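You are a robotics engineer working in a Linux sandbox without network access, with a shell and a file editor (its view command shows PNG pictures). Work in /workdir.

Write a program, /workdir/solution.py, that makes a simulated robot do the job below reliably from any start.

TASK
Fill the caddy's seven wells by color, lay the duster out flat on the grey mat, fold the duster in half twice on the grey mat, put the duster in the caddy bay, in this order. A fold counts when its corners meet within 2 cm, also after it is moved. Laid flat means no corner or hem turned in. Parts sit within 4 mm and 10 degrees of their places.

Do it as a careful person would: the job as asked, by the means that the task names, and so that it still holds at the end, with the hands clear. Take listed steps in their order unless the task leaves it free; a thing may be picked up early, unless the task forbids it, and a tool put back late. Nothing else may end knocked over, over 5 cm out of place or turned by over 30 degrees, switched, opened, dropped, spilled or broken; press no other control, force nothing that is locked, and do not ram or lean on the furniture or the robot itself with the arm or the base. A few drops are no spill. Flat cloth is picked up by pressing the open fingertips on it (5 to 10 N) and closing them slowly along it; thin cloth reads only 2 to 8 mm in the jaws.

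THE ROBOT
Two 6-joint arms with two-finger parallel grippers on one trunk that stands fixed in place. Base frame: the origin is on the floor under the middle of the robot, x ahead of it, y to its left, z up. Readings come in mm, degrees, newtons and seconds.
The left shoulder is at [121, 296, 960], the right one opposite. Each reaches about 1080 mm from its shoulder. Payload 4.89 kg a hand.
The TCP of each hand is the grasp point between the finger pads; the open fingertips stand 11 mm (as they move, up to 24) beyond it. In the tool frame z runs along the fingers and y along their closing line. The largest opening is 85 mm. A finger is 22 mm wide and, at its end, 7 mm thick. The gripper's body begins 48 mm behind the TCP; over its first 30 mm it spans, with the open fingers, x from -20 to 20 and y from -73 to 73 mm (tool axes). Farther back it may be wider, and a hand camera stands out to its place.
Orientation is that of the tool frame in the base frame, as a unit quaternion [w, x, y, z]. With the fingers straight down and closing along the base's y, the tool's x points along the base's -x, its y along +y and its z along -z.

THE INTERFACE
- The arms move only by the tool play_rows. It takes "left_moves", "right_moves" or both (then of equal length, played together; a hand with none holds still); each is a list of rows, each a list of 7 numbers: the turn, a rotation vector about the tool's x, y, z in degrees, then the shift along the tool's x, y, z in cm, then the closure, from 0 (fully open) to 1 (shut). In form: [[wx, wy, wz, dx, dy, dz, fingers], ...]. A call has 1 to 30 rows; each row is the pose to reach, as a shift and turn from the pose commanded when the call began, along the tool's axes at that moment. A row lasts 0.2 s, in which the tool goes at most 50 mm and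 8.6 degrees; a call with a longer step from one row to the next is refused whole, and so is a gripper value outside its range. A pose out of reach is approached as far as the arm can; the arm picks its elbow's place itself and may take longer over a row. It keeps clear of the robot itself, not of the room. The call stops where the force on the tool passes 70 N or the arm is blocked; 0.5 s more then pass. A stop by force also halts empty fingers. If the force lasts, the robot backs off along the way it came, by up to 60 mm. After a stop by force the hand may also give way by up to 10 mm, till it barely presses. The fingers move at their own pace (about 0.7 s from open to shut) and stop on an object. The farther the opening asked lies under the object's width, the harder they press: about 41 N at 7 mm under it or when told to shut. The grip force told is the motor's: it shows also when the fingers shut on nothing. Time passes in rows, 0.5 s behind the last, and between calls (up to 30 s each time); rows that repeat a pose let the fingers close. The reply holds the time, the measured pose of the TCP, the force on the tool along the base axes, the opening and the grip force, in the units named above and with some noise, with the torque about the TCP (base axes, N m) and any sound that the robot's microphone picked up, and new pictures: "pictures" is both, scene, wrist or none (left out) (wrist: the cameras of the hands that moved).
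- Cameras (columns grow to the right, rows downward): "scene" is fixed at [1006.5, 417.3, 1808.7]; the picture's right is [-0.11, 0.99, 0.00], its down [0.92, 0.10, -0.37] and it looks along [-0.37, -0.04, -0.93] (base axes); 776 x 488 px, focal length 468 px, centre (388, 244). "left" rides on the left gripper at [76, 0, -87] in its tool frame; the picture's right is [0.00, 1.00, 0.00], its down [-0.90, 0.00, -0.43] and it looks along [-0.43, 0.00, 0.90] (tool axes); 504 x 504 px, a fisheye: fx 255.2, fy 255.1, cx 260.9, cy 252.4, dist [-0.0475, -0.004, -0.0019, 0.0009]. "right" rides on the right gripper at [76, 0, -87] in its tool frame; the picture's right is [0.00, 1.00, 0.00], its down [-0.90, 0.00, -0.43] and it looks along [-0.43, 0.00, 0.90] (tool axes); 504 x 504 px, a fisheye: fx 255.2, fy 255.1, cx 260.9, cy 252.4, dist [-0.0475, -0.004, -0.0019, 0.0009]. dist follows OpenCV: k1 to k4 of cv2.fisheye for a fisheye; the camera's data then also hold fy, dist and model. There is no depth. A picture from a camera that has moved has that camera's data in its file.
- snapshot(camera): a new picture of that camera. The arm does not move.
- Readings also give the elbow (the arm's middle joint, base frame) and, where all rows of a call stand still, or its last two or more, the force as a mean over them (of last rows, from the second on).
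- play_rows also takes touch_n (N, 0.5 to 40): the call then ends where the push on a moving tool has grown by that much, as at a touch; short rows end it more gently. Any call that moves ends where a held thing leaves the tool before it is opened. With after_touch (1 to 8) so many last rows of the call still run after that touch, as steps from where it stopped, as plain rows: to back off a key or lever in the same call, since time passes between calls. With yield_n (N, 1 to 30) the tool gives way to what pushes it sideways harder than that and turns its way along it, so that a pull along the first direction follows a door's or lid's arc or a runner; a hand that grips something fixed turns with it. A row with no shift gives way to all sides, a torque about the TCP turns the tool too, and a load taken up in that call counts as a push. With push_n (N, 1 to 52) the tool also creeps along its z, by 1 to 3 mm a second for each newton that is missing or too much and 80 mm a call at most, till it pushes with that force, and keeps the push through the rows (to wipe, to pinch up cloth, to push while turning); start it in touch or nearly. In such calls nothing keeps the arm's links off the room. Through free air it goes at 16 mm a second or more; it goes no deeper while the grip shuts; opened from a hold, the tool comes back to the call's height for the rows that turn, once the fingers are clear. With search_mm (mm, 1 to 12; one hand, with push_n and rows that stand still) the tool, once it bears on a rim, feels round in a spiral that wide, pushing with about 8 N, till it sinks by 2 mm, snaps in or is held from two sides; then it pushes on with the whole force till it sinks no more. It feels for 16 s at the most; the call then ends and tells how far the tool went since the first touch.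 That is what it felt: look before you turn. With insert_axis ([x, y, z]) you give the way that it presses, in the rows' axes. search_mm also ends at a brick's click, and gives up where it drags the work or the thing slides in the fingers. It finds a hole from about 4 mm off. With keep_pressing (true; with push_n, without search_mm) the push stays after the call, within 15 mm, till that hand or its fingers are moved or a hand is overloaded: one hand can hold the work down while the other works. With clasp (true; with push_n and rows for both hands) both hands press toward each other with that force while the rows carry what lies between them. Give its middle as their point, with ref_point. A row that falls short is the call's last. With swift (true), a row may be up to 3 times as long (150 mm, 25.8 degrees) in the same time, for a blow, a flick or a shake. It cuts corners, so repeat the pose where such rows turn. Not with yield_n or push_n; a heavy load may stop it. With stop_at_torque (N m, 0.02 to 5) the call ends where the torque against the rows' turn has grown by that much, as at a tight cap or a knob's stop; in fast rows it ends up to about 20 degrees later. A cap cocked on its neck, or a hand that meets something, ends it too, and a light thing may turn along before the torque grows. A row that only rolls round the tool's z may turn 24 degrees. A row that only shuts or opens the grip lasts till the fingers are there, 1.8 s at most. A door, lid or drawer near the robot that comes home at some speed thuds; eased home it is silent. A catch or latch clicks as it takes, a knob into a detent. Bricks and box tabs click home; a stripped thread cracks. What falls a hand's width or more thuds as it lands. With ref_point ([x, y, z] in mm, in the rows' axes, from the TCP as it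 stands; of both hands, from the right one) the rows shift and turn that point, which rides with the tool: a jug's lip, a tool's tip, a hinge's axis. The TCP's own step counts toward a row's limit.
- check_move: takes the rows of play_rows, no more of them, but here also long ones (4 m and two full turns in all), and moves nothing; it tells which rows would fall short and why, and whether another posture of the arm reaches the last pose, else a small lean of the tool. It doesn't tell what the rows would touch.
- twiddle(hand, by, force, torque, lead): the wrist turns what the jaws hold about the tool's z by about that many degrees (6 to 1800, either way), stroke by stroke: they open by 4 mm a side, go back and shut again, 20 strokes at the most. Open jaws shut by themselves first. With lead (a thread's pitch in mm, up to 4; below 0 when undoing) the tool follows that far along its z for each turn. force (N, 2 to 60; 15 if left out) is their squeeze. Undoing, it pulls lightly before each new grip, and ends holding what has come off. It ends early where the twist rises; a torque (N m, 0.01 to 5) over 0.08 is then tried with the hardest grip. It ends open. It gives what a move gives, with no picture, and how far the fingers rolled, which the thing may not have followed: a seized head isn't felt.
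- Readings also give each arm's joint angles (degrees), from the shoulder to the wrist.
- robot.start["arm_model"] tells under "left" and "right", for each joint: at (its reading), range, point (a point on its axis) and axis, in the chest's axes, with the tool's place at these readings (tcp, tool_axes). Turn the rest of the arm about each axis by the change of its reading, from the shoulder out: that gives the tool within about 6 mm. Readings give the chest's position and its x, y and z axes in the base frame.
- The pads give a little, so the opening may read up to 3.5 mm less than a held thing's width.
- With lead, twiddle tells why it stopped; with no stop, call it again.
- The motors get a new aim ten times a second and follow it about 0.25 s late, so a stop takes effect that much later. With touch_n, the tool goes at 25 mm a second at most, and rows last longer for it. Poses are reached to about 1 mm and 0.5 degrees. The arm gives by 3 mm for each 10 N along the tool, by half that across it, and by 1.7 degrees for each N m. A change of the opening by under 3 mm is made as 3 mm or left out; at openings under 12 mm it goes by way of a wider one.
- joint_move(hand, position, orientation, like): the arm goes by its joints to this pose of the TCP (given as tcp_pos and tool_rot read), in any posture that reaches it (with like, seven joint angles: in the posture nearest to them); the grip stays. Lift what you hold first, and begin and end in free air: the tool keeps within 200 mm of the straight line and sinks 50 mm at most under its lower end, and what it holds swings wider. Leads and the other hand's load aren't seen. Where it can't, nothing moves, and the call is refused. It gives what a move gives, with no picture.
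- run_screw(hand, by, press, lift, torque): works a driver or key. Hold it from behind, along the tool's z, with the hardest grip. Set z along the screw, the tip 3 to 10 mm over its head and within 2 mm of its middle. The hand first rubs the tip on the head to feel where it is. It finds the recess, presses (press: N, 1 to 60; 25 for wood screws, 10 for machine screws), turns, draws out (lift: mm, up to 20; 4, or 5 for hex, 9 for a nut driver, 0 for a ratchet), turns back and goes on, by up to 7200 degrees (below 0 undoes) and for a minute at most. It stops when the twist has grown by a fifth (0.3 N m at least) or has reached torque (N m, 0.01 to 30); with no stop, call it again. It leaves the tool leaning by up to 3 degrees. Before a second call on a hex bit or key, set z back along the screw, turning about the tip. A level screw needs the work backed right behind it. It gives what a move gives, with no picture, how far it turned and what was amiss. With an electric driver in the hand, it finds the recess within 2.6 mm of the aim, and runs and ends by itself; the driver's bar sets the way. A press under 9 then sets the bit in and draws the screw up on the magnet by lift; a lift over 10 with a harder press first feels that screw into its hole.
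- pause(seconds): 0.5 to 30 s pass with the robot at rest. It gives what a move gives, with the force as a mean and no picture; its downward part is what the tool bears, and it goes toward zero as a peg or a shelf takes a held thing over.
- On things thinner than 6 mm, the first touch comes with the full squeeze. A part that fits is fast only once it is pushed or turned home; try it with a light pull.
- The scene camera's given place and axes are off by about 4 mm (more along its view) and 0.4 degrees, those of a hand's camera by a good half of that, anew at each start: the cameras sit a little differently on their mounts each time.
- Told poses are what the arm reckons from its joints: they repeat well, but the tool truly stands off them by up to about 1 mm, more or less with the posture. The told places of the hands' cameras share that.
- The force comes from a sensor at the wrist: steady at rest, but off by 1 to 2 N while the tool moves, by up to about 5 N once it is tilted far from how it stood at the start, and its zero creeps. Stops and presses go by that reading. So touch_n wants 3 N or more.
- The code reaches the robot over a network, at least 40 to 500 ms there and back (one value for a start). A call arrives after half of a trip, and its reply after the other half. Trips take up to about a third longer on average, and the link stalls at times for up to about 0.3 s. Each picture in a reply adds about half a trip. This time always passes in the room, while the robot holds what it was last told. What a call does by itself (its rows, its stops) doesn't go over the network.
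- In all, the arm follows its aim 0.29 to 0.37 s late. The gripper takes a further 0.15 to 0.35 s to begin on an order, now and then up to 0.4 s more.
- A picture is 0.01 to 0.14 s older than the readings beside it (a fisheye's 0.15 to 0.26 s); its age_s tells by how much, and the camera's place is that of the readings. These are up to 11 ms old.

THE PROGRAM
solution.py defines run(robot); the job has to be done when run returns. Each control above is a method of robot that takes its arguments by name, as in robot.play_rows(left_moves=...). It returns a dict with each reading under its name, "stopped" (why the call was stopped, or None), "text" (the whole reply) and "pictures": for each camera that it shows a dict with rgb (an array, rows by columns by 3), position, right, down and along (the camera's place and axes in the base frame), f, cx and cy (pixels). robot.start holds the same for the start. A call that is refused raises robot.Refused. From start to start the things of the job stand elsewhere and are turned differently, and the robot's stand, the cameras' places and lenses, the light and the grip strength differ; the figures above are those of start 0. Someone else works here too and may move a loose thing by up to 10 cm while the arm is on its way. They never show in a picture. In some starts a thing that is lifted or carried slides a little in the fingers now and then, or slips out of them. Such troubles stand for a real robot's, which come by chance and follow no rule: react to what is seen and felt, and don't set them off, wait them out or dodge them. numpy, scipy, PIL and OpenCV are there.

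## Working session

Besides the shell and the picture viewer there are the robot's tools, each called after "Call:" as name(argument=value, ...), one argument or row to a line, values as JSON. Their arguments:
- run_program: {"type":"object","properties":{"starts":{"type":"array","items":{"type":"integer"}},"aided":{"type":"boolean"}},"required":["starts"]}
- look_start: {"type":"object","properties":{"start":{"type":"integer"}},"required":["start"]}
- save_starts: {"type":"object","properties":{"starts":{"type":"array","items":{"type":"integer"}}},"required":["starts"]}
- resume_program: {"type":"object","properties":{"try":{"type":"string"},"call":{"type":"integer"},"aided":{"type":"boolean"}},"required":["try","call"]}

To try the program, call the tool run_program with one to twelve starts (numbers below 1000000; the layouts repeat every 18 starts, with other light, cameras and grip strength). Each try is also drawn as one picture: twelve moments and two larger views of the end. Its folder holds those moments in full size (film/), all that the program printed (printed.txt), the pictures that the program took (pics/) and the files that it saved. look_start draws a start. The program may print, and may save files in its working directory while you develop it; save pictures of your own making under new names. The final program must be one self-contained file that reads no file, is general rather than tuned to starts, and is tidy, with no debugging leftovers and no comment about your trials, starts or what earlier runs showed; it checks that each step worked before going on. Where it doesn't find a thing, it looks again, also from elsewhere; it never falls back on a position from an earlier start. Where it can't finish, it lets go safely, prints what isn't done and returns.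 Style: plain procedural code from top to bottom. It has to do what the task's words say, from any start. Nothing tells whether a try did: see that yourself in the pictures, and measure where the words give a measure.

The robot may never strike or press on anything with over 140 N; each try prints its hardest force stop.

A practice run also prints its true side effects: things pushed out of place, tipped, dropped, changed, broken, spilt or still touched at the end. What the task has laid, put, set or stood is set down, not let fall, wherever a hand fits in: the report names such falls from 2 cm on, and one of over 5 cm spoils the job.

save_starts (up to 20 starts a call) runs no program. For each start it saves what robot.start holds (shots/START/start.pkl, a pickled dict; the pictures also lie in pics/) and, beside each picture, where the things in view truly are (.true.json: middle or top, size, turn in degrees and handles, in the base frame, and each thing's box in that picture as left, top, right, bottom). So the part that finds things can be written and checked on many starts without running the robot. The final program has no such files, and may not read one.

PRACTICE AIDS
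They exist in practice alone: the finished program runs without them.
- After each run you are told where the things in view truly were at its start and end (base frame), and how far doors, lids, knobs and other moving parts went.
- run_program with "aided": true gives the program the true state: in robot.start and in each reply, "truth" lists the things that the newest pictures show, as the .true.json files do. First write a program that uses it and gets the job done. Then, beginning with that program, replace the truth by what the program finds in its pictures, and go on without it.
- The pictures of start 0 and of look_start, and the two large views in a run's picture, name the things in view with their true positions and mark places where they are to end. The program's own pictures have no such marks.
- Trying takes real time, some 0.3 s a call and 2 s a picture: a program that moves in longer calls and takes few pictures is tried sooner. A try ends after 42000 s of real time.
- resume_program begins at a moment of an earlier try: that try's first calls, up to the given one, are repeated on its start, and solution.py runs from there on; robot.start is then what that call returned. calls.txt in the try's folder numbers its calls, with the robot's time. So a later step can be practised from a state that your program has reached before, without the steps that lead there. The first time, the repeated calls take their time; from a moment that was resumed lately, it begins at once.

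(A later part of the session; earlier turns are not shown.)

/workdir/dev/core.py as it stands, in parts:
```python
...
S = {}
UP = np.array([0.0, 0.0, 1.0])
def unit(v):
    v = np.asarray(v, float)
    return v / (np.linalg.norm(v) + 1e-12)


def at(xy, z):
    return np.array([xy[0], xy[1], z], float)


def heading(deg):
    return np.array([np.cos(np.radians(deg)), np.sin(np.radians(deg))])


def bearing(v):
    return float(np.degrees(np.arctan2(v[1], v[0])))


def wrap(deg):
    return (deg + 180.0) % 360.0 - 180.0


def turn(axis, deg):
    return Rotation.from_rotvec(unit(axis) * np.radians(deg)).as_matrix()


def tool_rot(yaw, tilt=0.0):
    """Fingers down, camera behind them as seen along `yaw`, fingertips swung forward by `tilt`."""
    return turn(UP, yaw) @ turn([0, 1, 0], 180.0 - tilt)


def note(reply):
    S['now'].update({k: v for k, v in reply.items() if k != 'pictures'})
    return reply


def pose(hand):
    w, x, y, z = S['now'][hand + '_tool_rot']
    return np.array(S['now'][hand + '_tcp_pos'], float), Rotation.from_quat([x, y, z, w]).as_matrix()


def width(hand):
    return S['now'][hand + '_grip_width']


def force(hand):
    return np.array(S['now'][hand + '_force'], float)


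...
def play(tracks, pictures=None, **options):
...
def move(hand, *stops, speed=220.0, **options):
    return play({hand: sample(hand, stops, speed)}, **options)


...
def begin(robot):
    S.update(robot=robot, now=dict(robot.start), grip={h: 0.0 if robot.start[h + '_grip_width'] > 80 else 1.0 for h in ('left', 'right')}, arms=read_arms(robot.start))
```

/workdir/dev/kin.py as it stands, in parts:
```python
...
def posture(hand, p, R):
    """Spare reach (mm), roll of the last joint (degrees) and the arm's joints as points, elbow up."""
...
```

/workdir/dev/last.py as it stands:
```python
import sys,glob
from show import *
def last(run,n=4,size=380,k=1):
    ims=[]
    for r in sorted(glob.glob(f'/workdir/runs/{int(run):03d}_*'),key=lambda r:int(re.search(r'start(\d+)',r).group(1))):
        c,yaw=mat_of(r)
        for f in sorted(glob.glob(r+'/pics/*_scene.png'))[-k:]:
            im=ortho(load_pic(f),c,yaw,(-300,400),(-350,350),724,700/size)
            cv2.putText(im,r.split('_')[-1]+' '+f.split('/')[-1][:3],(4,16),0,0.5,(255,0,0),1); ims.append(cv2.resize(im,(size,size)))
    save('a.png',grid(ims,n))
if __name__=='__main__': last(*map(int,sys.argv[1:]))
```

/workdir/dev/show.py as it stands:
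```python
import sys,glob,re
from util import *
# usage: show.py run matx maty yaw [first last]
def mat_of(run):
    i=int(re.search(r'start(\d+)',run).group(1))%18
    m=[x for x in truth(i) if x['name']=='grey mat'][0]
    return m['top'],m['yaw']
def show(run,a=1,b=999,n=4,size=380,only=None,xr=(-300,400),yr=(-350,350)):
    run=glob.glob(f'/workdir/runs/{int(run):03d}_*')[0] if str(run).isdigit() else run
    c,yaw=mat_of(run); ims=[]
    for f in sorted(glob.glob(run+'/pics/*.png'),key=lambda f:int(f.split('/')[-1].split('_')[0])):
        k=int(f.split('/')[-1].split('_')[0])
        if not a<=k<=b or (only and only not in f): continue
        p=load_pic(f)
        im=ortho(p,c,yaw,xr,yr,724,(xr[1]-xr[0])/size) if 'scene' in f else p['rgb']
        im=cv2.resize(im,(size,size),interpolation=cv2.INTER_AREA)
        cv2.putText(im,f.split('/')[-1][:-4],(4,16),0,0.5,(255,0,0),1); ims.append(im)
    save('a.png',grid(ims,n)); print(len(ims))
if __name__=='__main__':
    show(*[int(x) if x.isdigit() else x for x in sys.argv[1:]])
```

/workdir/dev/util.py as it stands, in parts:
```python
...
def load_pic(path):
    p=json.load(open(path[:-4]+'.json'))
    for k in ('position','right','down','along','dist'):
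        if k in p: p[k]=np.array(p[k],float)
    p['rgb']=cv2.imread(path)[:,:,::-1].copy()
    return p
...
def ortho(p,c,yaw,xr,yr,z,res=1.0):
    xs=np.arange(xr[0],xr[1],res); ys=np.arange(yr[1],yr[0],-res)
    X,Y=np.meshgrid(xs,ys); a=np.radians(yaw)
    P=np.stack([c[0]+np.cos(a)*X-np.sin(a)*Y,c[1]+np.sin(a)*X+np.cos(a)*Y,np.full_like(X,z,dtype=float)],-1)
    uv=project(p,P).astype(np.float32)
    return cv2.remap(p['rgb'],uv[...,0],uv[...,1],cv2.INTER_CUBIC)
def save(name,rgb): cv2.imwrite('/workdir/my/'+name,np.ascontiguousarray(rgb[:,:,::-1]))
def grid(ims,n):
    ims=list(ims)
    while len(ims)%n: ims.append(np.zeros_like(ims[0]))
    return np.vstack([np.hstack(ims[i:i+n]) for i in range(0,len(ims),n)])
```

View /workdir/my/a.png

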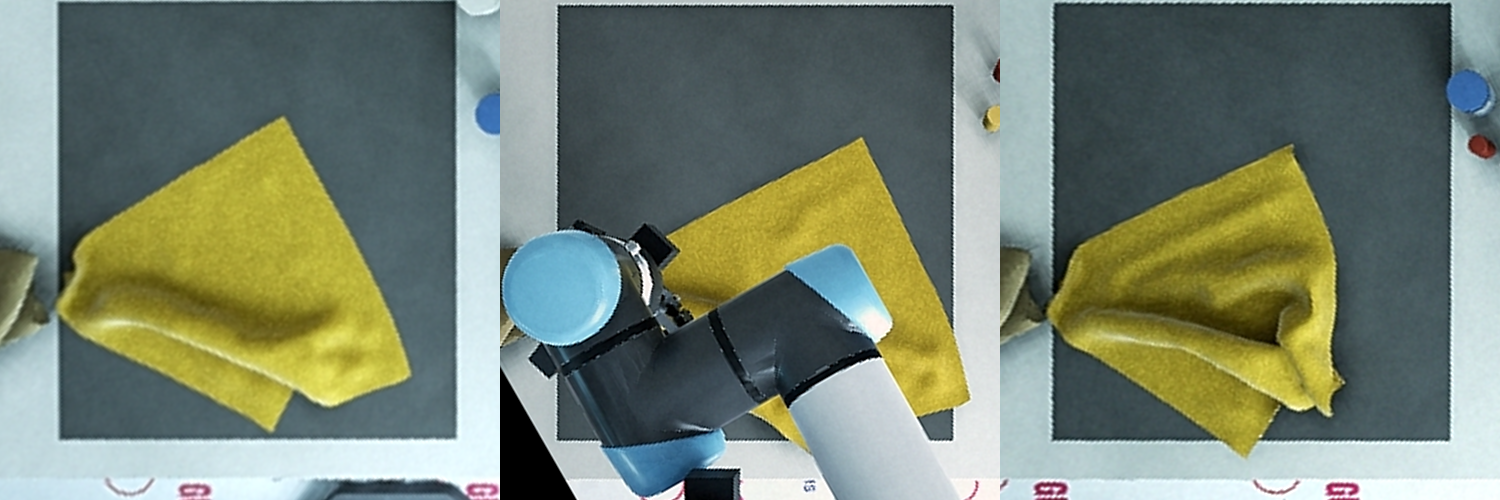

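```bash
cd /workdir/dev && cat > aid.py <<'EOF'

import time
def setup(robot,tag=None):
    begin(robot)
    for h in ('left','right'): S['grip'][h]=closure(width(h)) if width(h)>8 else 1.0
    global M,MY,toM
    T=robot.start.get('truth') or []
    m=[x for x in T if x['name']=='grey mat']
    if not m:
        T=robot.snapshot(camera='scene')['truth']; m=[x for x in T if x['name']=='grey mat']
    m=m[0]
    c=np.array(m['top'][:2]); ex=heading(m['yaw']); ey=heading(m['yaw']+90); MY=m['yaw']
    M=lambda x,y,z: at(c+x*ex+y*ey,z)
    toM=lambda p: np.array([(np.array(p[:2])-c)@ex,(np.array(p[:2])-c)@ey]+list(p[2:]))
    S['t0']=time.time()
    return T
def duster(r):
    d=[x for x in r['truth'] if x['name']=='duster']
    return d[0] if d else None
def look(tag,cam='scene'):
    r=note(S['robot'].snapshot(camera=cam)); d=duster(r)
    if d is None: print(tag,'unseen'); return None
    C=np.array([toM(c) for c in d['own_corners']]); C[:,2]-=722
    print(tag,'t%d r%d'%(S['now']['clock'],time.time()-S['t0']),'w',width('left'),width('right'),' '.join('(%d,%d,%d)'%tuple(c.round()) for c in C),'top',d['top_z']-722,'open',d['lies_open'],flush=True)
    return C[:,:2]
def closure(w): return float(np.clip((85-w)/85,0,1))
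def tipl(w): return float(np.interp(w,[0,20,42,60,85],[23.5,23.3,21.8,18.5,10.7]))
def tcp_for(tip,R,w=0):
    return tip-R[:,2]*tipl(w)+UP*11*abs(R[2,0])
def grip_rot(hand,tip,closing,spare=12):
    best=None
    for yaw in (closing+90,closing-90):
        for tilt in range(-40,31,5):
            R=tool_rot(yaw,tilt)
            m,roll,_=posture(hand,tcp_for(tip,R),R)
            cost=abs(tilt)+abs(roll)/20+1000*(abs(roll)>165)+10*max(0,spare-m)
            if best is None or cost<best[0]: best=(cost,R,yaw,tilt)
    return best
def route(hand,p,R):
    """stops to p,R that keep the last joint inside its range"""
    p0,R0=pose(hand)
    r0,r1=posture(hand,p0,R0)[1],posture(hand,p,R)[1]
    if abs(r1-r0)<120: return [(p,R)]
    mid=(p0+p)/2; Rm=tool_rot(0,0); Rm=tool_rot((r0+r1)/2-posture(hand,mid,Rm)[1])
    return [(mid,Rm),(p,R)]
def park(h):
    b=S['arms'][h]['base']; a=MY+90+(40 if h=='left' else 0)
    p=at(b[:2]+420*heading(a),1050)
    p0,R0=pose(h)
    if np.linalg.norm(p0-p)>20: move(h,*route(h,p,tool_rot(a)))
def pinch(hand,tip,R,w=40,push=7,rows=8,quiet=False):
    g=closure(w); p=tcp_for(tip,R,w)
    move(hand,*[s+(g,) for s in route(hand,p+UP*70,R)],(p+UP*12,R,g,2))
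    r=move(hand,(p-UP*6,R,g,4),touch_n=4)
    z0=pose(hand)[0][2]-p[2]
    r=move(hand,(None,None,g,2),(None,None,1.0,rows),(None,None,1.0,2),push_n=push)
    st=r['stopped']
    if st: r=move(hand,(None,None,1.0,3),push_n=push)
    if not quiet: print('  pinch touch %.1f end %.1f f %.1f w %.1f'%(z0,pose(hand)[0][2]-p[2],force(hand)[2],width(hand)),'STOP' if st else '')
    return width(hand)>0.8
EOF
cat > e2.py <<'EOF'

def run(robot):
    setup(robot)
    C=look('start')
    park('left');park('right')
    h='right' if MY<-60 else 'left'
    c=C[3]+[25,-28]
    R=grip_rot(h,M(*c,720),MY+45)[1]
    pinch(h,M(*c,720),R,w=45)
    p=pose(h)[0]
    R2=grip_rot(h,M(-60,40,720),MY+45)[1]
    move(h,(p+UP*50,None),(M(80,-60,800),None),(M(-50,30,790),R2),(M(-70,50,750),None),(None,None,0.4,3),(M(-70,50,850),None),speed=120)
    park(h)
    C=look('drag')
    G=np.array([[-110,-200],[190,-200],[190,100],[-110,100]],float); cen=G.mean(0)
    for it in range(5):
        k=int(np.argmax([np.dot(G[i]-C[i],unit(G[i]-cen))+0.3*np.linalg.norm(G[i]-C[i]) for i in range(4)]))
        out=unit(unit(C[k]-C[(k+1)%4])+unit(C[k]-C[k-1]))
        h='left' if MY>-60 or k in (0,3) else 'right'
        c=C[k]-out*17
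        b=grip_rot(h,M(*c,722),MY+bearing(out)); R=b[1]
        print('corner',k,h,b[2:])
        pinch(h,M(*c,722),R,w=45)
        p=pose(h)[0]
        o2=unit(G[k]-cen); R2=turn(UP,wrap(bearing(o2)-bearing(out)))@R
        q=tcp_for(M(*(G[k]-o2*17),722),R2)
        move(h,(p+UP*25,None),(q+UP*25,R2),(q+UP*3,R2),(None,None,0.5,4),(q+UP*100,None),speed=100)
        park(h)
        C=look('pull')
EOF
cat core.py kin.py aid.py e2.py > ../solution.py
```

```text
(no output)
```

Call:
run_program(
  starts=[2,3],
  aided=true,
)

```text
start 2: the program ran to its end; ended at 139 s after 39 calls; force stops 1, the hardest at 90 N; side effects: none; picture: runs/009_start2/film.png
truly, at the start (base frame, mm): paint pot middle [976.0, 505.0, 746.0], turned -54.0 degrees; paint pot middle [882.0, 413.0, 746.0], turned -129.0 degrees; paint pot middle [1037.0, 422.0, 746.0], turned 6.0 degrees; wax stick middle [801.0, 396.0, 745.0], turned -110.0 degrees; wax stick middle [822.0, 462.0, 745.0], turned 156.0 degrees; wax stick middle [890.0, 506.0, 745.0], turned -163.0 degrees; wax stick middle [864.0, 334.0, 745.0], turned 61.0 degrees; duster middle [702.0, 249.0, 734.0], its own corners [[645.0, 282.0, 721.0], [618.0, 176.0, 721.0], [809.0, 311.0, 722.0], [704.0, 382.0, 722.0]], 36% lying open; grey mat top [582.0, 547.0, 722.0], turned -45.0 degrees; caddy bay top [862.0, 108.0, 726.0], turned -45.0 degrees
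truly, at the end (base frame, mm): paint pot middle [976.0, 505.0, 746.0], turned -54.0 degrees; paint pot middle [882.0, 413.0, 746.0], turned -129.0 degrees; paint pot middle [1037.0, 422.0, 746.0], turned 6.0 degrees; wax stick middle [801.0, 396.0, 745.0], turned -110.0 degrees; wax stick middle [822.0, 462.0, 745.0], turned 156.0 degrees; wax stick middle [890.0, 506.0, 745.0], turned -163.0 degrees; wax stick middle [864.0, 334.0, 745.0], turned 61.0 degrees; duster middle [598.0, 448.0, 725.0], its own corners [[397.0, 454.0, 723.0], [580.0, 287.0, 722.0], [799.0, 455.0, 721.0], [597.0, 646.0, 726.0]], 88% lying open; grey mat top [582.0, 547.0, 722.0], turned -45.0 degrees; caddy bay top [862.0, 108.0, 726.0], turned -45.0 degrees; folded work shorts middle [71.0, 1007.0, 744.0], turned -44.0 degrees; folded work shorts middle [63.0, 1006.0, 728.0], turned -46.0 degrees; work shorts middle [310.0, 776.0, 746.0], its own corners (two of the hem, then the upper outer ends) [[384.0, 811.0, 721.0], [265.0, 680.0, 721.0], [314.0, 787.0, 741.0], [342.0, 773.0, 748.0]], the middle of its top edge [389.0, 798.0, 744.0], 21% lying open
start t0 r0 w 85.2 85.2 (232,-143,-1) (288,-237,-1) (327,-6,0) (203,-30,0) top 55.0 open 0.36
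  pinch touch 3.3 end 5.2 f 7.3 w 1.5 
drag t27 r51 w 51.2 85.2 (81,-130,1) (197,-173,1) (181,113,1) (-94,67,25) top 46.0 open 0.69
corner 0 left (-259.28830763081817, 0)
  pinch touch 3.1 end 5.4 f 6.6 w 5.2 
SHORT stopped in row 17 (left hand): the force on the tool passed its limit at 90 N (the readings are from after the stop); the commanded pose is now the measured one st position: [0.1, -0.2, 960.0]
chest axes: [[1.0, 0.0, 0.0], [0.0, 1.0, 0.0001], [0.0, -0.0001, 1.0]]
stops so far: 1, the hardest at 90 N
stopped in row 17 (left hand): the force on the tool passed its limit at 90 N (the readings are from after the stop); the commanded pose is now the measured one
pull t49 r134 w 42.5 85.2 (10,-195,1) (-92,-287,-21) (114,-98,1) (-88,59,1) top 32.0 open 0.56
corner 2 left (47.24778095433377, 0)
  pinch touch 2.5 end 5.2 f 0.8 w 1.5 
pull t71 r182 w 42.5 85.2 (8,-195,1) (137,-177,1) (187,102,1) (-86,61,9) top 36.0 open 0.68
corner 0 left (-255.7785356878182, 0)
  pinch touch 3.1 end 5.3 f 7.0 w 7.2 
pull t95 r257 w 42.8 85.2 (-110,-209,2) (71,-228,1) (132,37,1) (-81,62,2) top 32.0 open 0.61
corner 2 left (80.20881545579138, 0)
  pinch touch 3.7 end 5.8 f 8.3 w 2.0 
pull t116 r306 w 42.8 85.2 (-59,-194,1) (124,-173,1) (201,107,0) (-59,81,4) top 25.0 open 0.68
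corner 1 left (-4.3365870239399555, 0)
  pinch touch 2.6 end 5.1 f 0.9 w 2.0 
pull t138 r352 w 42.8 85.2 (-65,-197,1) (182,-185,0) (218,88,-1) (-59,81,4) top 21.0 open 0.88

start 3: the program ran to its end; ended at 138 s after 39 calls; force stops 0; side effects: none; picture: runs/009_start3/film.png
truly, at the start (base frame, mm): paint pot middle [931.0, -249.0, 746.0], turned -151.0 degrees; paint pot middle [926.0, -325.0, 746.0], turned 73.0 degrees; paint pot middle [1018.0, -252.0, 746.0], turned 13.0 degrees; wax stick middle [869.0, -263.0, 745.0], turned -116.0 degrees; wax stick middle [827.0, -264.0, 745.0], turned -18.0 degrees; wax stick middle [1026.0, -364.0, 745.0], turned 45.0 degrees; wax stick middle [830.0, -346.0, 745.0], turned -105.0 degrees; duster middle [654.0, -272.0, 735.0], its own corners [[638.0, -208.0, 721.0], [557.0, -256.0, 721.0], [773.0, -309.0, 721.0], [727.0, -180.0, 722.0]], 32% lying open; grey mat top [798.0, 25.0, 722.0], turned -90.0 degrees; caddy bay top [686.0, -483.0, 726.0], turned -90.0 degrees; touch-up caddy middle [748.0, -483.0, 738.0], turned -90.0 degrees
truly, at the end (base frame, mm): paint pot middle [931.0, -249.0, 746.0], turned -151.0 degrees; paint pot middle [926.0, -325.0, 746.0], turned 73.0 degrees; paint pot middle [1018.0, -252.0, 746.0], turned 13.0 degrees; wax stick middle [869.0, -263.0, 745.0], turned -116.0 degrees; wax stick middle [827.0, -264.0, 745.0], turned -18.0 degrees; wax stick middle [1026.0, -364.0, 745.0], turned 45.0 degrees; wax stick middle [830.0, -346.0, 745.0], turned -105.0 degrees; duster middle [761.0, 7.0, 725.0], its own corners [[628.0, 100.0, 728.0], [607.0, -124.0, 723.0], [891.0, -145.0, 723.0], [894.0, 128.0, 723.0]], 90% lying open; grey mat top [798.0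, 25.0, 722.0], turned -90.0 degrees; caddy bay top [686.0, -483.0, 726.0], turned -90.0 degrees; touch-up caddy middle [748.0, -483.0, 738.0], turned -90.0 degrees
start t0 r0 w 85.1 85.1 (233,-160,-1) (281,-241,-1) (334,-25,-1) (205,-71,0) top 48.0 open 0.32
  pinch touch 1.8 end 4.1 f 6.8 w 10.4 
drag t26 r48 w 85.1 50.7 (108,-145,0) (219,-166,-1) (186,121,1) (-98,59,3) top 31.0 open 0.72
corner 0 left (-117.71681681612267, 0)
  pinch touch 2.8 end 4.6 f 7.6 w 5.5 
SHORT stopped in row 4 (left hand): the held thing left the tool; the commanded pose is now the measured one ow: [-15.2, -387.9, 1377.1]
left joints allow a turn about the tool's z of: [80.0, -260.0]
chest position: [-0.1, -0.2, 959.9]
chest axes: [[1.0, 0.0, 0.0001], [0.0, 1.0, 0.0], [-0.0001, 0.0, 1.0]]
stopped in row 4 (left hand): the held thing left the tool; the commanded pose is now the measured one
pull t49 r91 w 42.4 50.7 (108,-145,0) (210,-168,-1) (186,121,1) (-99,58,4) top 31.0 open 0.7
corner 0 left (-118.57407401024162, 0)
  pinch touch 2.8 end 4.7 f 7.8 w 1.5 
pull t72 r145 w 42.8 50.7 (35,-193,1) (-53,-285,-13) (136,-75,1) (-91,53,3) top 30.0 open 0.56
corner 2 right (9.297575635247185, 0)
  pinch touch 1.5 end 3.8 f 7.7 w 1.5 
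pull t93 r192 w 42.8 43.1 (35,-194,1) (175,-176,1) (188,96,1) (-80,53,1) top 37.0 open 0.65
corner 0 left (-298.8537582521466, 0)
  pinch touch 1.4 end 3.5 f 7.7 w 1.5 
pull t113 r236 w 42.8 43.1 (-104,-189,5) (150,-194,1) (175,84,1) (-80,53,1) top 27.0 open 0.7
corner 3 left (-44.36617472985236, 0)
  pinch touch 1.0 end 3.2 f 5.7 w 6.1 
pull t138 r285 w 42.8 43.1 (-75,-170,6) (149,-191,1) (170,93,1) (-103,96,1) top 22.0 open 0.9
```

```bash
cd /workdir/dev; python3 last.py 9 6 260 6
```

```text
(no output)
```

View /workdir/my/a.png

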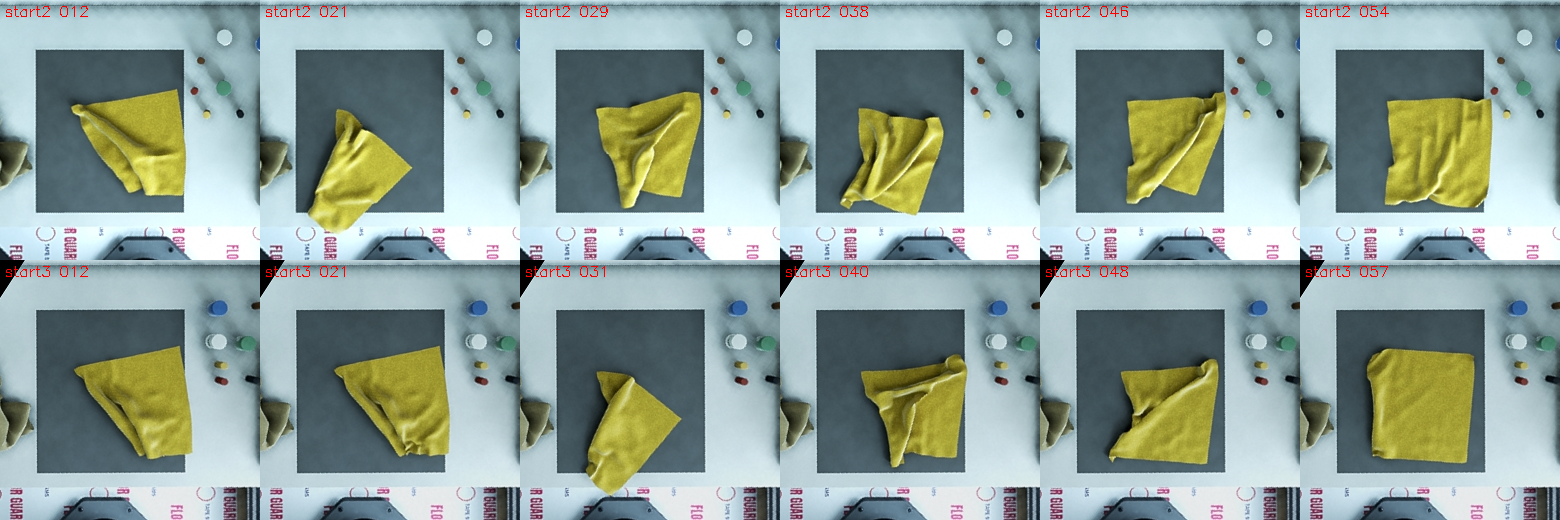

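```bash
cd /workdir/dev && cat >> aid.py <<'EOF'
def both(stops,speed=150,**o):
    """stops: list of {hand:(p,R,g)} with optional 'n'"""
    cur={h:(*pose(h),S['grip'][h]) for h in ('left','right')}
    tr={h:[] for h in cur}
    for st in stops:
        nxt={};n=st.get('n',1)
        for h in cur:
            s=st.get(h,(None,None,None)); s=tuple(s)+(None,)*(3-len(s))
            nxt[h]=tuple(c if x is None else x for c,x in zip(cur[h],s))
            rv=Rotation.from_matrix(cur[h][1].T@nxt[h][1]).as_rotvec()
            n=max(n,int(np.ceil(np.linalg.norm(nxt[h][0]-cur[h][0])/(0.2*speed))),int(np.ceil(np.degrees(np.linalg.norm(rv))/8)))
        for h in cur:
            (p,R,g),(q,Q,k)=cur[h],nxt[h]; rv=Rotation.from_matrix(R.T@Q).as_rotvec()
            for t in np.arange(1,n+1)/n: tr[h].append((p+t*(q-p),R@Rotation.from_rotvec(t*rv).as_matrix(),g+t*(k-g)))
        cur=nxt
    return play(tr,**o)
H=('left','right')
def pinch2(tips,Rs,w=40,push=7,rows=8):
    g=closure(w); P={h:tcp_for(tips[h],Rs[h],w) for h in H}
    for h in H: move(h,*[s+(g,) for s in route(h,P[h]+UP*80,Rs[h])])
    both([{h:(P[h]+UP*15,Rs[h],g) for h in H},{**{h:(P[h]+UP*4,Rs[h],g) for h in H},'n':2}])
    r=both([{'n':6},{**{h:(None,None,1.0) for h in H},'n':rows},{'n':2}],push_n=push)
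    st=r['stopped']
    if st: both([{**{h:(None,None,1.0) for h in H},'n':1},{'n':3}],push_n=push)
    print('  pinch2',[(round(pose(h)[0][2]-P[h][2],1),force(h)[2],width(h)) for h in H],st)
def hold_rot(h,tip,closing,prev=None,spare=12):
    """least tilt at this place, same flip as prev"""
    best=None
    for yaw in (closing+90,closing-90):
        if prev is not None and tool_rot(yaw)[:,1]@prev[:,1]<0: continue
        for tilt in range(-40,31,5):
            R=tool_rot(yaw,tilt)
            m,roll,_=posture(h,tcp_for(tip,R),R)
            cost=abs(tilt)+abs(roll)/20+1000*(abs(roll)>168)+10*max(0,spare-m)
            if best is None or cost<best[0]: best=(cost,R,tilt)
    return best[1]
def carry(path,Rs,speed=120,n=None):
    """path: list of ({hand:tip}, closing bearing)"""
    st=[];Rs=dict(Rs)
    for tips,cl in path:
        Rs={h:hold_rot(h,tips[h],cl,Rs[h]) for h in H}
        st.append({h:(tcp_for(tips[h],Rs[h]),Rs[h]) for h in H})
    both(st,speed=speed)
    return Rs
def first_drag():
    C=look('start')
    park('left');park('right')
    h='right' if MY<-60 else 'left'
    c=C[3]+[25,-28]
    R=grip_rot(h,M(*c,720),MY+45)[1]
    pinch(h,M(*c,720),R,w=45)
    p=pose(h)[0]
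    move(h,(p+UP*50,None),(M(80,-60,800),None),(M(-70,20,790),None),(M(-90,35,750),None),(None,None,0.4,3),(M(-90,35,850),None),speed=120)
    park(h)
    return look('drag')
L=285
EOF
cat > e2.py <<'EOF'

def run(robot):
    setup(robot)
    C=first_drag()
    if MY<-60: pair={'left':3,'right':2}; out=np.array([0,1.]); cen=np.array([0,-55.])
    else: pair={'left':2,'right':1}; out=np.array([1.,0]); cen=np.array([40,-60.])
    e=unit(C[pair['right']]-C[pair['left']]); n=np.array([-e[1],e[0]])
    sg={'left':-1,'right':1}
    tips={h:M(*(C[pair[h]]-sg[h]*e*16-n*15),722) for h in H}
    Rs={h:hold_rot(h,tips[h],MY+bearing(n)) for h in H}
    pinch2(tips,Rs,w=45)
    half=L/2-18
    e2=np.array([out[1],-out[0]])
    def bar(c,z,e=e2,half=half): return ({h:M(*(c+sg[h]*e*half),722+z) for h in H},MY+bearing(e)+90)
    mid=(C[pair['right']]+C[pair['left']])/2-n*15
    Rs=carry([bar(mid,40,e,np.linalg.norm(tips['left']-tips['right'])/2),bar(cen,200),bar(cen-out*80,300)],Rs)
    look('hang')
    Rs=carry([bar(cen-out*140,290),bar(cen-out*110,240),bar(cen+out*60,80),bar(cen+out*125,20),bar(cen+out*128,3)],Rs)
    both([{**{h:(None,None,0.5) for h in H},'n':4},{h:(pose(h)[0]+UP*80,None) for h in H}])
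    park('right');park('left')
    look('laid')
EOF
cat core.py kin.py aid.py e2.py > ../solution.py
```

```text
(no output)
```

Call:
run_program(
  starts=[2,3],
  aided=true,
)

```text
start 2: the program ran to its end; ended at 69 s after 21 calls; force stops 0; side effects: none; picture: runs/010_start2/film.png
truly, at the start (base frame, mm): paint pot middle [976.0, 505.0, 746.0], turned -54.0 degrees; paint pot middle [882.0, 413.0, 746.0], turned -129.0 degrees; paint pot middle [1037.0, 422.0, 746.0], turned 6.0 degrees; wax stick middle [801.0, 396.0, 745.0], turned -110.0 degrees; wax stick middle [822.0, 462.0, 745.0], turned 156.0 degrees; wax stick middle [890.0, 506.0, 745.0], turned -163.0 degrees; wax stick middle [864.0, 334.0, 745.0], turned 61.0 degrees; duster middle [702.0, 249.0, 734.0], its own corners [[645.0, 282.0, 721.0], [618.0, 176.0, 721.0], [809.0, 311.0, 722.0], [704.0, 382.0, 722.0]], 36% lying open; grey mat top [582.0, 547.0, 722.0], turned -45.0 degrees; caddy bay top [862.0, 108.0, 726.0], turned -45.0 degrees
truly, at the end (base frame, mm): paint pot middle [976.0, 505.0, 746.0], turned -54.0 degrees; paint pot middle [882.0, 413.0, 746.0], turned -129.0 degrees; paint pot middle [1037.0, 422.0, 746.0], turned 6.0 degrees; wax stick middle [801.0, 396.0, 745.0], turned -110.0 degrees; wax stick middle [822.0, 462.0, 745.0], turned 156.0 degrees; wax stick middle [890.0, 506.0, 745.0], turned -163.0 degrees; wax stick middle [864.0, 334.0, 745.0], turned 61.0 degrees; duster middle [479.0, 582.0, 733.0], its own corners [[413.0, 476.0, 735.0], [355.0, 487.0, 749.0], [538.0, 709.0, 729.0], [593.0, 679.0, 723.0]], 25% lying open; grey mat top [582.0, 547.0, 722.0], turned -45.0 degrees; caddy bay top [862.0, 108.0, 726.0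], turned -45.0 degrees; work shorts middle [310.0, 776.0, 746.0], its own corners (two of the hem, then the upper outer ends) [[384.0, 811.0, 721.0], [265.0, 680.0, 721.0], [314.0, 787.0, 741.0], [342.0, 773.0, 748.0]], the middle of its top edge [389.0, 798.0, 744.0], 21% lying open
start t0 r0 w 85.2 85.2 (232,-143,-1) (288,-237,-1) (327,-6,0) (203,-30,0) top 55.0 open 0.36
  pinch touch 3.5 end 5.2 f 7.0 w 3.5 
drag t33 r90 w 51.5 85.2 (68,-146,7) (212,-109,-1) (161,99,1) (-103,64,7) top 51.0 open 0.6
  pinch2 [(np.float64(5.0), np.float64(7.3), 2.8), (np.float64(5.2), np.float64(8.2), 2.5)] stopped in row 10 (left hand): the held thing left the tool; the commanded pose is now the measured one
hang t59 r171 w 2.0 2.0 (-31,-215,45) (-34,-201,287) (-41,82,294) (-56,70,27) top 308.0 open 0.09
SHORT None would meet the other arm; short by 4.0 mm and 0.0 degrees)
left joints allow a turn about the tool's z of: [180.0, -170.0]
right joints allow a turn about the tool's z of: [150.0, -190.0]
chest position: [0.2, -0.1, 960.0]
chest axes: [[1.0, 0.0001, -0.0001], [-0.0001, 1.0, 0.0], [0.0001, 0.0, 1.0]]
SHORT None w 5: the arm would meet the other arm; short by 19.0 mm and 0.0 degrees)
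left joints allow a turn about the tool's z of: [180.0, -170.0]
right joints allow a turn about the tool's z of: [150.0, -190.0]
chest position: [0.1, -0.1, 960.0]
chest axes: [[1.0, 0.0, 0.0], [0.0, 1.0, 0.0], [0.0, 0.0, 1.0]]
SHORT None out of reach, approached as far as the arm can: row 1 (row 1: the arm would meet the other arm; short by 36.0 mm and 1.0 degrees)
right joints allow a turn about the tool's z of: [150.0, -190.0]
chest position: [0.1, -0.2, 960.0]
chest axes: [[1.0, 0.0, 0.0], [0.0, 1.0, 0.0001], [0.0, -0.0001, 1.0]]
SHORT None h: 42.8
right_finger_force: 0.0
right_joint angles: [64.3, 58.7, 0.0, 24.6, 106.7, 97.7, 17.8]
right_elbow: [211.0, -89.9, 1180.9]
left joints allow a turn about the tool's z of: [170.0, -180.0]
chest position: [0.1, -0.1, 960.0]
chest axes: [[1.0, 0.0001, 0.0], [-0.0001, 1.0, 0.0], [0.0, 0.0, 1.0]]
laid t68 r189 w 42.8 42.8 (-69,-170,13) (-118,-203,27) (-146,83,7) (-86,101,1) top 33.0 open 0.25

start 3: the program ran to its end; ended at 69 s after 20 calls; force stops 0; side effects: none; picture: runs/010_start3/film.png
truly, at the start (base frame, mm): paint pot middle [931.0, -249.0, 746.0], turned -151.0 degrees; paint pot middle [926.0, -325.0, 746.0], turned 73.0 degrees; paint pot middle [1018.0, -252.0, 746.0], turned 13.0 degrees; wax stick middle [869.0, -263.0, 745.0], turned -116.0 degrees; wax stick middle [827.0, -264.0, 745.0], turned -18.0 degrees; wax stick middle [1026.0, -364.0, 745.0], turned 45.0 degrees; wax stick middle [830.0, -346.0, 745.0], turned -105.0 degrees; duster middle [654.0, -272.0, 735.0], its own corners [[638.0, -208.0, 721.0], [557.0, -256.0, 721.0], [773.0, -309.0, 721.0], [727.0, -180.0, 722.0]], 32% lying open; grey mat top [798.0, 25.0, 722.0], turned -90.0 degrees; caddy bay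 top [686.0, -483.0, 726.0], turned -90.0 degrees; touch-up caddy middle [748.0, -483.0, 738.0], turned -90.0 degrees
truly, at the end (base frame, mm): paint pot middle [931.0, -249.0, 746.0], turned -151.0 degrees; paint pot middle [926.0, -325.0, 746.0], turned 73.0 degrees; paint pot middle [1018.0, -252.0, 746.0], turned 13.0 degrees; wax stick middle [869.0, -263.0, 745.0], turned -116.0 degrees; wax stick middle [827.0, -264.0, 745.0], turned -18.0 degrees; wax stick middle [1026.0, -364.0, 745.0], turned 45.0 degrees; wax stick middle [830.0, -346.0, 745.0], turned -105.0 degrees; duster middle [747.0, 25.0, 724.0], its own corners [[603.0, 172.0, 723.0], [608.0, -123.0, 724.0], [876.0, -113.0, 723.0], [873.0, 164.0, 723.0]], 94% lying open; grey mat top [798.0, 25.0, 722.0], turned -90.0 degrees; caddy bay top [686.0, -483.0, 726.0], turned -90.0 degrees; touch-up caddy middle [748.0, -483.0, 738.0], turned -90.0 degrees
start t0 r0 w 85.1 85.1 (233,-160,-1) (281,-241,-1) (334,-25,-1) (205,-71,0) top 48.0 open 0.32
  pinch touch 1.8 end 4.1 f 8.6 w 10.1 
SHORT None of reach, approached as far as the arm can: row 20 (row 20: joint 3 at its end (1 is at the shoulder); short by 24.0 mm and 0.0 degrees)
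right joints allow a turn about the tool's z of: [190.0, -150.0]
chest position: [0.0, -0.1, 959.9]
chest axes: [[1.0, 0.0, 0.0], [0.0, 1.0, 0.0], [0.0, 0.0, 1.0]]
drag t24 r60 w 85.1 51.7 (125,-145,1) (233,-158,-1) (165,124,1) (-113,25,1) top 33.0 open 0.74
  pinch2 [(np.float64(3.5), np.float64(7.4), 5.1), (np.float64(4.1), np.float64(7.0), 2.1)] None
hang t51 r153 w 2.1 2.1 (-120,-115,28) (147,-139,32) (141,-135,296) (-138,-137,294) top 308.0 open 0.13
laid t68 r192 w 43.1 43.1 (-147,-195,1) (148,-190,2) (138,78,1) (-139,75,1) top 18.0 open 0.94
```

```bash
cd /workdir/dev && python3 -c "
from show import *
ims=[]
for s in (2,3):
    r=f'/workdir/runs/010_start{s}'; c,yaw=mat_of(r)
    fs=sorted(glob.glob(r+'/pics/*_scene.png'))
    ims+=[ortho(load_pic(fs[-3]),c,yaw,(-250,250),(-280,220),724,1.25),cv2.resize(load_pic(fs[-2])['rgb'],(636,400)),ortho(load_pic(fs[-1]),c,yaw,(-250,250),(-280,220),724,1.25)]
save('a.png',grid(ims,3))
"; cat ../runs/010_start2/calls.txt | tr '\n' ';'
```

```text
1 0.1 s snapshot;2 3.8 s play_rows;3 6.1 s play_rows;4 11.1 s play_rows;5 12.6 s play_rows;6 22.7 s play_rows;7 29.9 s play_rows;8 33.2 s play_rows;9 33.4 s snapshot;10 38.7 s play_rows;11 42.3 s play_rows;12 44.9 s play_rows;13 48.2 s play_rows;14 54.5 s play_rows;15 59.7 s play_rows;16 59.9 s snapshot;17 61.3 s play_rows;18 65.1 s play_rows;19 66.1 s play_rows;20 68.2 s play_rows;21 68.4 s snapshot;
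```

View /workdir/my/a.png

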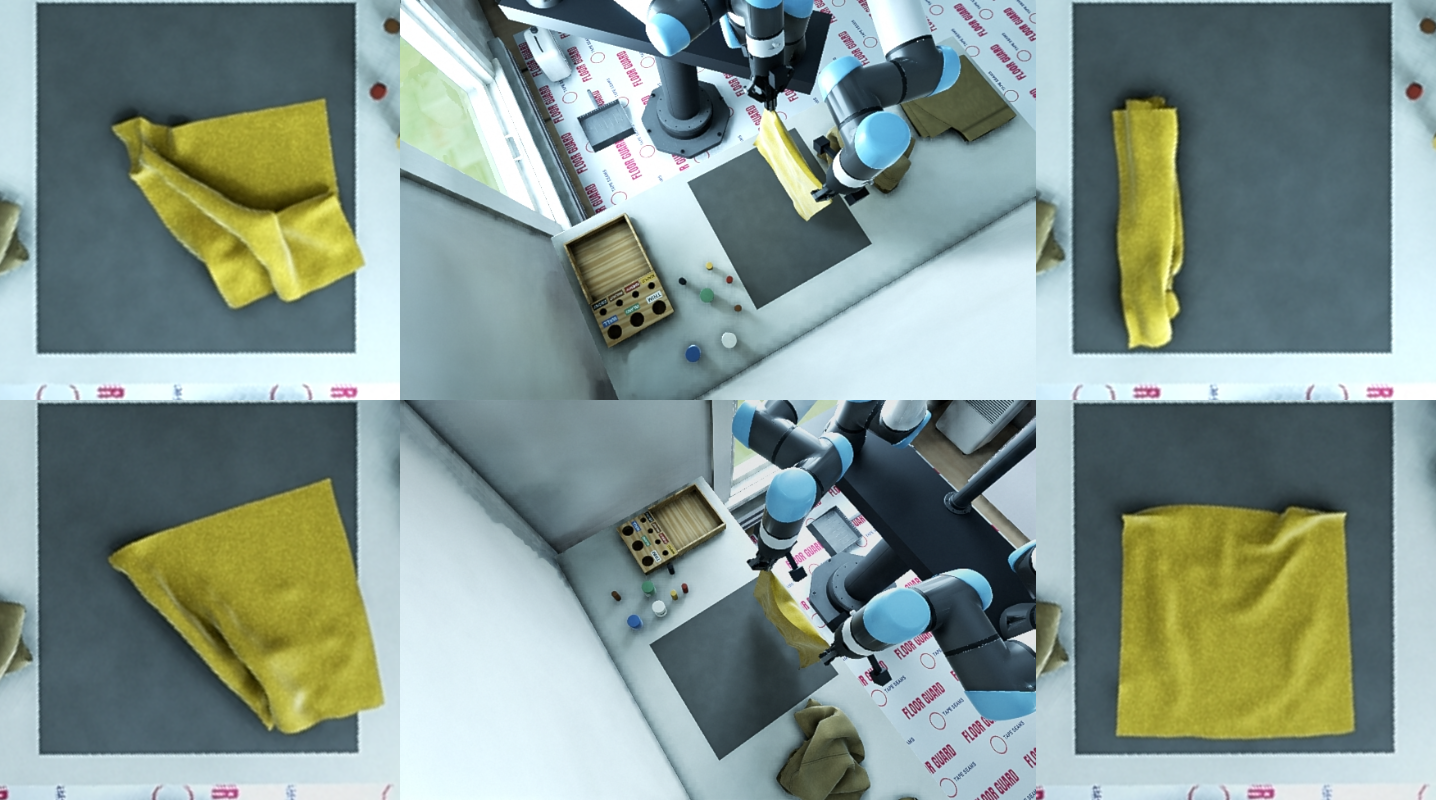

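```bash
cd /workdir/dev && cat > e2.py <<'EOF'

def run(robot):
    setup(robot)
    C=look('start')
    sg={'left':-1,'right':1}
    pair={'left':0,'right':1}
    for (w,ins,hz,opn) in [(45,15,15,0.5),(30,12,15,0.5),(30,18,3,0.5),(24,8,10,0.6),(36,8,10,0.5),(36,20,22,0.5)]:
        e=unit(C[pair['right']]-C[pair['left']]); n=-np.array([-e[1],e[0]])
        tips={h:M(*(C[pair[h]]-sg[h]*e*16-n*ins),722) for h in H}
        Rs={h:hold_rot(h,tips[h],MY+bearing(n)) for h in H}
        print(w,ins,hz,opn)
        pinch2(tips,Rs,w=w)
        P={h:tcp_for(tips[h],Rs[h]) for h in H}; N=M(*n,0)-M(0,0,0)
        both([{h:(P[h]+UP*50-N*10,None) for h in H}])
        look(' up','left')
        both([{h:(P[h]+UP*hz+N*2,None) for h in H},{**{h:(None,None,opn) for h in H},'n':4},{'n':2},{h:(P[h]+UP*70-N*20,None) for h in H}])
        C=look(' dn','left')
EOF
cat core.py kin.py aid.py e2.py > ../solution.py
```

```text
(no output)
```

Call:
resume_program(
  try="010_start3",
  call=20,
  aided=true,
)

```text
start 3: the program ran to its end; ended at 192 s after 51 calls; force stops 0; side effects: none; picture: runs/011_start3/film.png
truly, at the start (base frame, mm): paint pot middle [931.0, -249.0, 746.0], turned -151.0 degrees; paint pot middle [926.0, -325.0, 746.0], turned 73.0 degrees; paint pot middle [1018.0, -252.0, 746.0], turned 13.0 degrees; wax stick middle [869.0, -263.0, 745.0], turned -116.0 degrees; wax stick middle [827.0, -264.0, 745.0], turned -18.0 degrees; wax stick middle [1026.0, -364.0, 745.0], turned 45.0 degrees; wax stick middle [830.0, -346.0, 745.0], turned -105.0 degrees; duster middle [654.0, -272.0, 735.0], its own corners [[638.0, -208.0, 721.0], [557.0, -256.0, 721.0], [773.0, -309.0, 721.0], [727.0, -180.0, 722.0]], 32% lying open; grey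 mat top [798.0, 25.0, 722.0], turned -90.0 degrees; caddy bay top [686.0, -483.0, 726.0], turned -90.0 degrees; touch-up caddy middle [748.0, -483.0, 738.0], turned -90.0 degrees
truly, at the end (base frame, mm): paint pot middle [931.0, -249.0, 746.0], turned -151.0 degrees; paint pot middle [926.0, -325.0, 746.0], turned 73.0 degrees; paint pot middle [1018.0, -252.0, 746.0], turned 13.0 degrees; wax stick middle [869.0, -263.0, 745.0], turned -116.0 degrees; wax stick middle [827.0, -264.0, 745.0], turned -18.0 degrees; wax stick middle [1026.0, -364.0, 745.0], turned 45.0 degrees; wax stick middle [830.0, -346.0, 745.0], turned -105.0 degrees; duster middle [694.0, 25.0, 724.0], its own corners [[601.0, 180.0, 726.0], [540.0, -103.0, 721.0], [826.0, -138.0, 723.0], [851.0, 159.0, 723.0]], 95% lying open; grey mat top [798.0, 25.0, 722.0], turned -90.0 degrees; caddy bay top [686.0, -483.0, 726.0], turned -90.0 degrees; work shorts middle [768.0, 380.0, 746.0], its own corners (two of the hem, then the upper outer ends) [[845.0, 352.0, 721.0], [668.0, 344.0, 721.0], [779.0, 384.0, 741.0], [789.0, 355.0, 748.0]], the middle of its top edge [840.0, 339.0, 744.0], 21% lying open; touch-up caddy middle [748.0, -483.0, 738.0], turned -90.0 degrees
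start t68 r0 w 43.1 43.1 (-147,-195,1) (148,-190,2) (138,78,1) (-139,75,1) top 18.0 open 0.94
45 15 15 0.5
  pinch2 [(np.float64(3.4), np.float64(6.3), 4.4), (np.float64(3.7), np.float64(7.0), 5.1)] stopped in row 10 (left hand): the held thing left the tool; the commanded pose is now the measured one
 up t90 r48 w 2.1 2.1 (-145,-171,47) (132,-177,33) (153,81,1) (-139,75,0) top 61.0 open 0.91
 dn t94 r58 w 42.8 42.8 (-146,-198,1) (144,-203,1) (155,78,1) (-139,75,1) top 15.0 open 0.98
30 12 15 0.5
  pinch2 [(np.float64(2.1), np.float64(8.3), 2.1), (np.float64(2.7), np.float64(6.1), 2.1)] None
 up t110 r105 w 2.1 2.1 (-146,-177,47) (135,-190,34) (165,55,1) (-132,76,1) top 60.0 open 0.88
 dn t114 r115 w 42.4 42.0 (-147,-202,1) (130,-202,0) (165,55,1) (-132,76,1) top 23.0 open 0.96
30 18 3 0.5
  pinch2 [(np.float64(2.6), np.float64(6.9), 4.0), (np.float64(2.6), np.float64(7.2), 0.0)] None
SHORT stopped in row 2 (right hand): the held thing left the tool; the commanded pose is now the measured one ol's z of: [90.0, -250.0]
right joints allow a turn about the tool's z of: [240.0, -100.0]
chest position: [0.1, -0.1, 959.9]
chest axes: [[1.0, 0.0, -0.0001], [0.0, 1.0, 0.0], [0.0001, 0.0, 1.0]]
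stopped in row 2 (right hand): the held thing left the tool; the commanded pose is now the measured one
 up t130 r158 w 2.1 0.0 (-148,-174,43) (128,-229,-1) (165,54,1) (-133,71,1) top 57.0 open 0.92
 dn t135 r170 w 43.1 42.8 (-150,-198,3) (127,-237,-1) (164,50,1) (-134,69,1) top 21.0 open 0.94
24 8 10 0.6
  pinch2 [(np.float64(1.6), np.float64(7.2), 0.0), (np.float64(1.8), np.float64(7.4), 0.0)] stopped in row 14 (right hand): the held thing left the tool; the commanded pose is now the measured one
 up t148 r201 w 0.0 0.0 (-154,-213,1) (126,-250,-1) (165,43,1) (-132,69,1) top 16.0 open 0.96
 dn t152 r206 w 34.4 34.0 (-154,-213,1) (126,-250,-1) (165,43,1) (-132,69,1) top 16.0 open 0.96
36 8 10 0.5
  pinch2 [(np.float64(2.6), np.float64(6.1), 5.5), (np.float64(1.0), np.float64(7.7), 0.0)] None
 up t168 r251 w 1.5 0.0 (-152,-197,47) (123,-255,-1) (165,36,1) (-131,65,1) top 56.0 open 0.96
 dn t173 r258 w 42.4 42.8 (-158,-214,1) (123,-255,-1) (164,36,1) (-133,61,1) top 13.0 open 0.97
36 20 22 0.5
  pinch2 [(np.float64(2.9), np.float64(5.3), 2.1), (np.float64(2.0), np.float64(6.0), 2.1)] None
 up t187 r293 w 2.1 2.1 (-153,-184,46) (127,-226,45) (164,28,1) (-132,57,1) top 61.0 open 0.9
 dn t191 r300 w 43.1 43.1 (-155,-197,4) (128,-258,-1) (163,28,1) (-134,53,1) top 27.0 open 0.95
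```

```bash
cd /workdir/dev && python3 -c "
from show import *
r='/workdir/runs/011_start3'; c,yaw=mat_of(r)
fs=sorted(glob.glob(r+'/pics/*_left.png'))[-12:]
save('a.png',grid([load_pic(f)['rgb'][60:370,60:440] for f in fs],4))
"; cat ../runs/011_start3/calls.txt | tail -12| tr '\n' ';'
```

```text
60 168.8 s play_rows;61 169.0 s snapshot;62 173.5 s play_rows;63 173.7 s snapshot;64 175.4 s play_rows;65 177.0 s play_rows;66 178.8 s play_rows;67 186.2 s play_rows;68 187.3 s play_rows;69 187.5 s snapshot;70 191.4 s play_rows;71 191.6 s snapshot;
```

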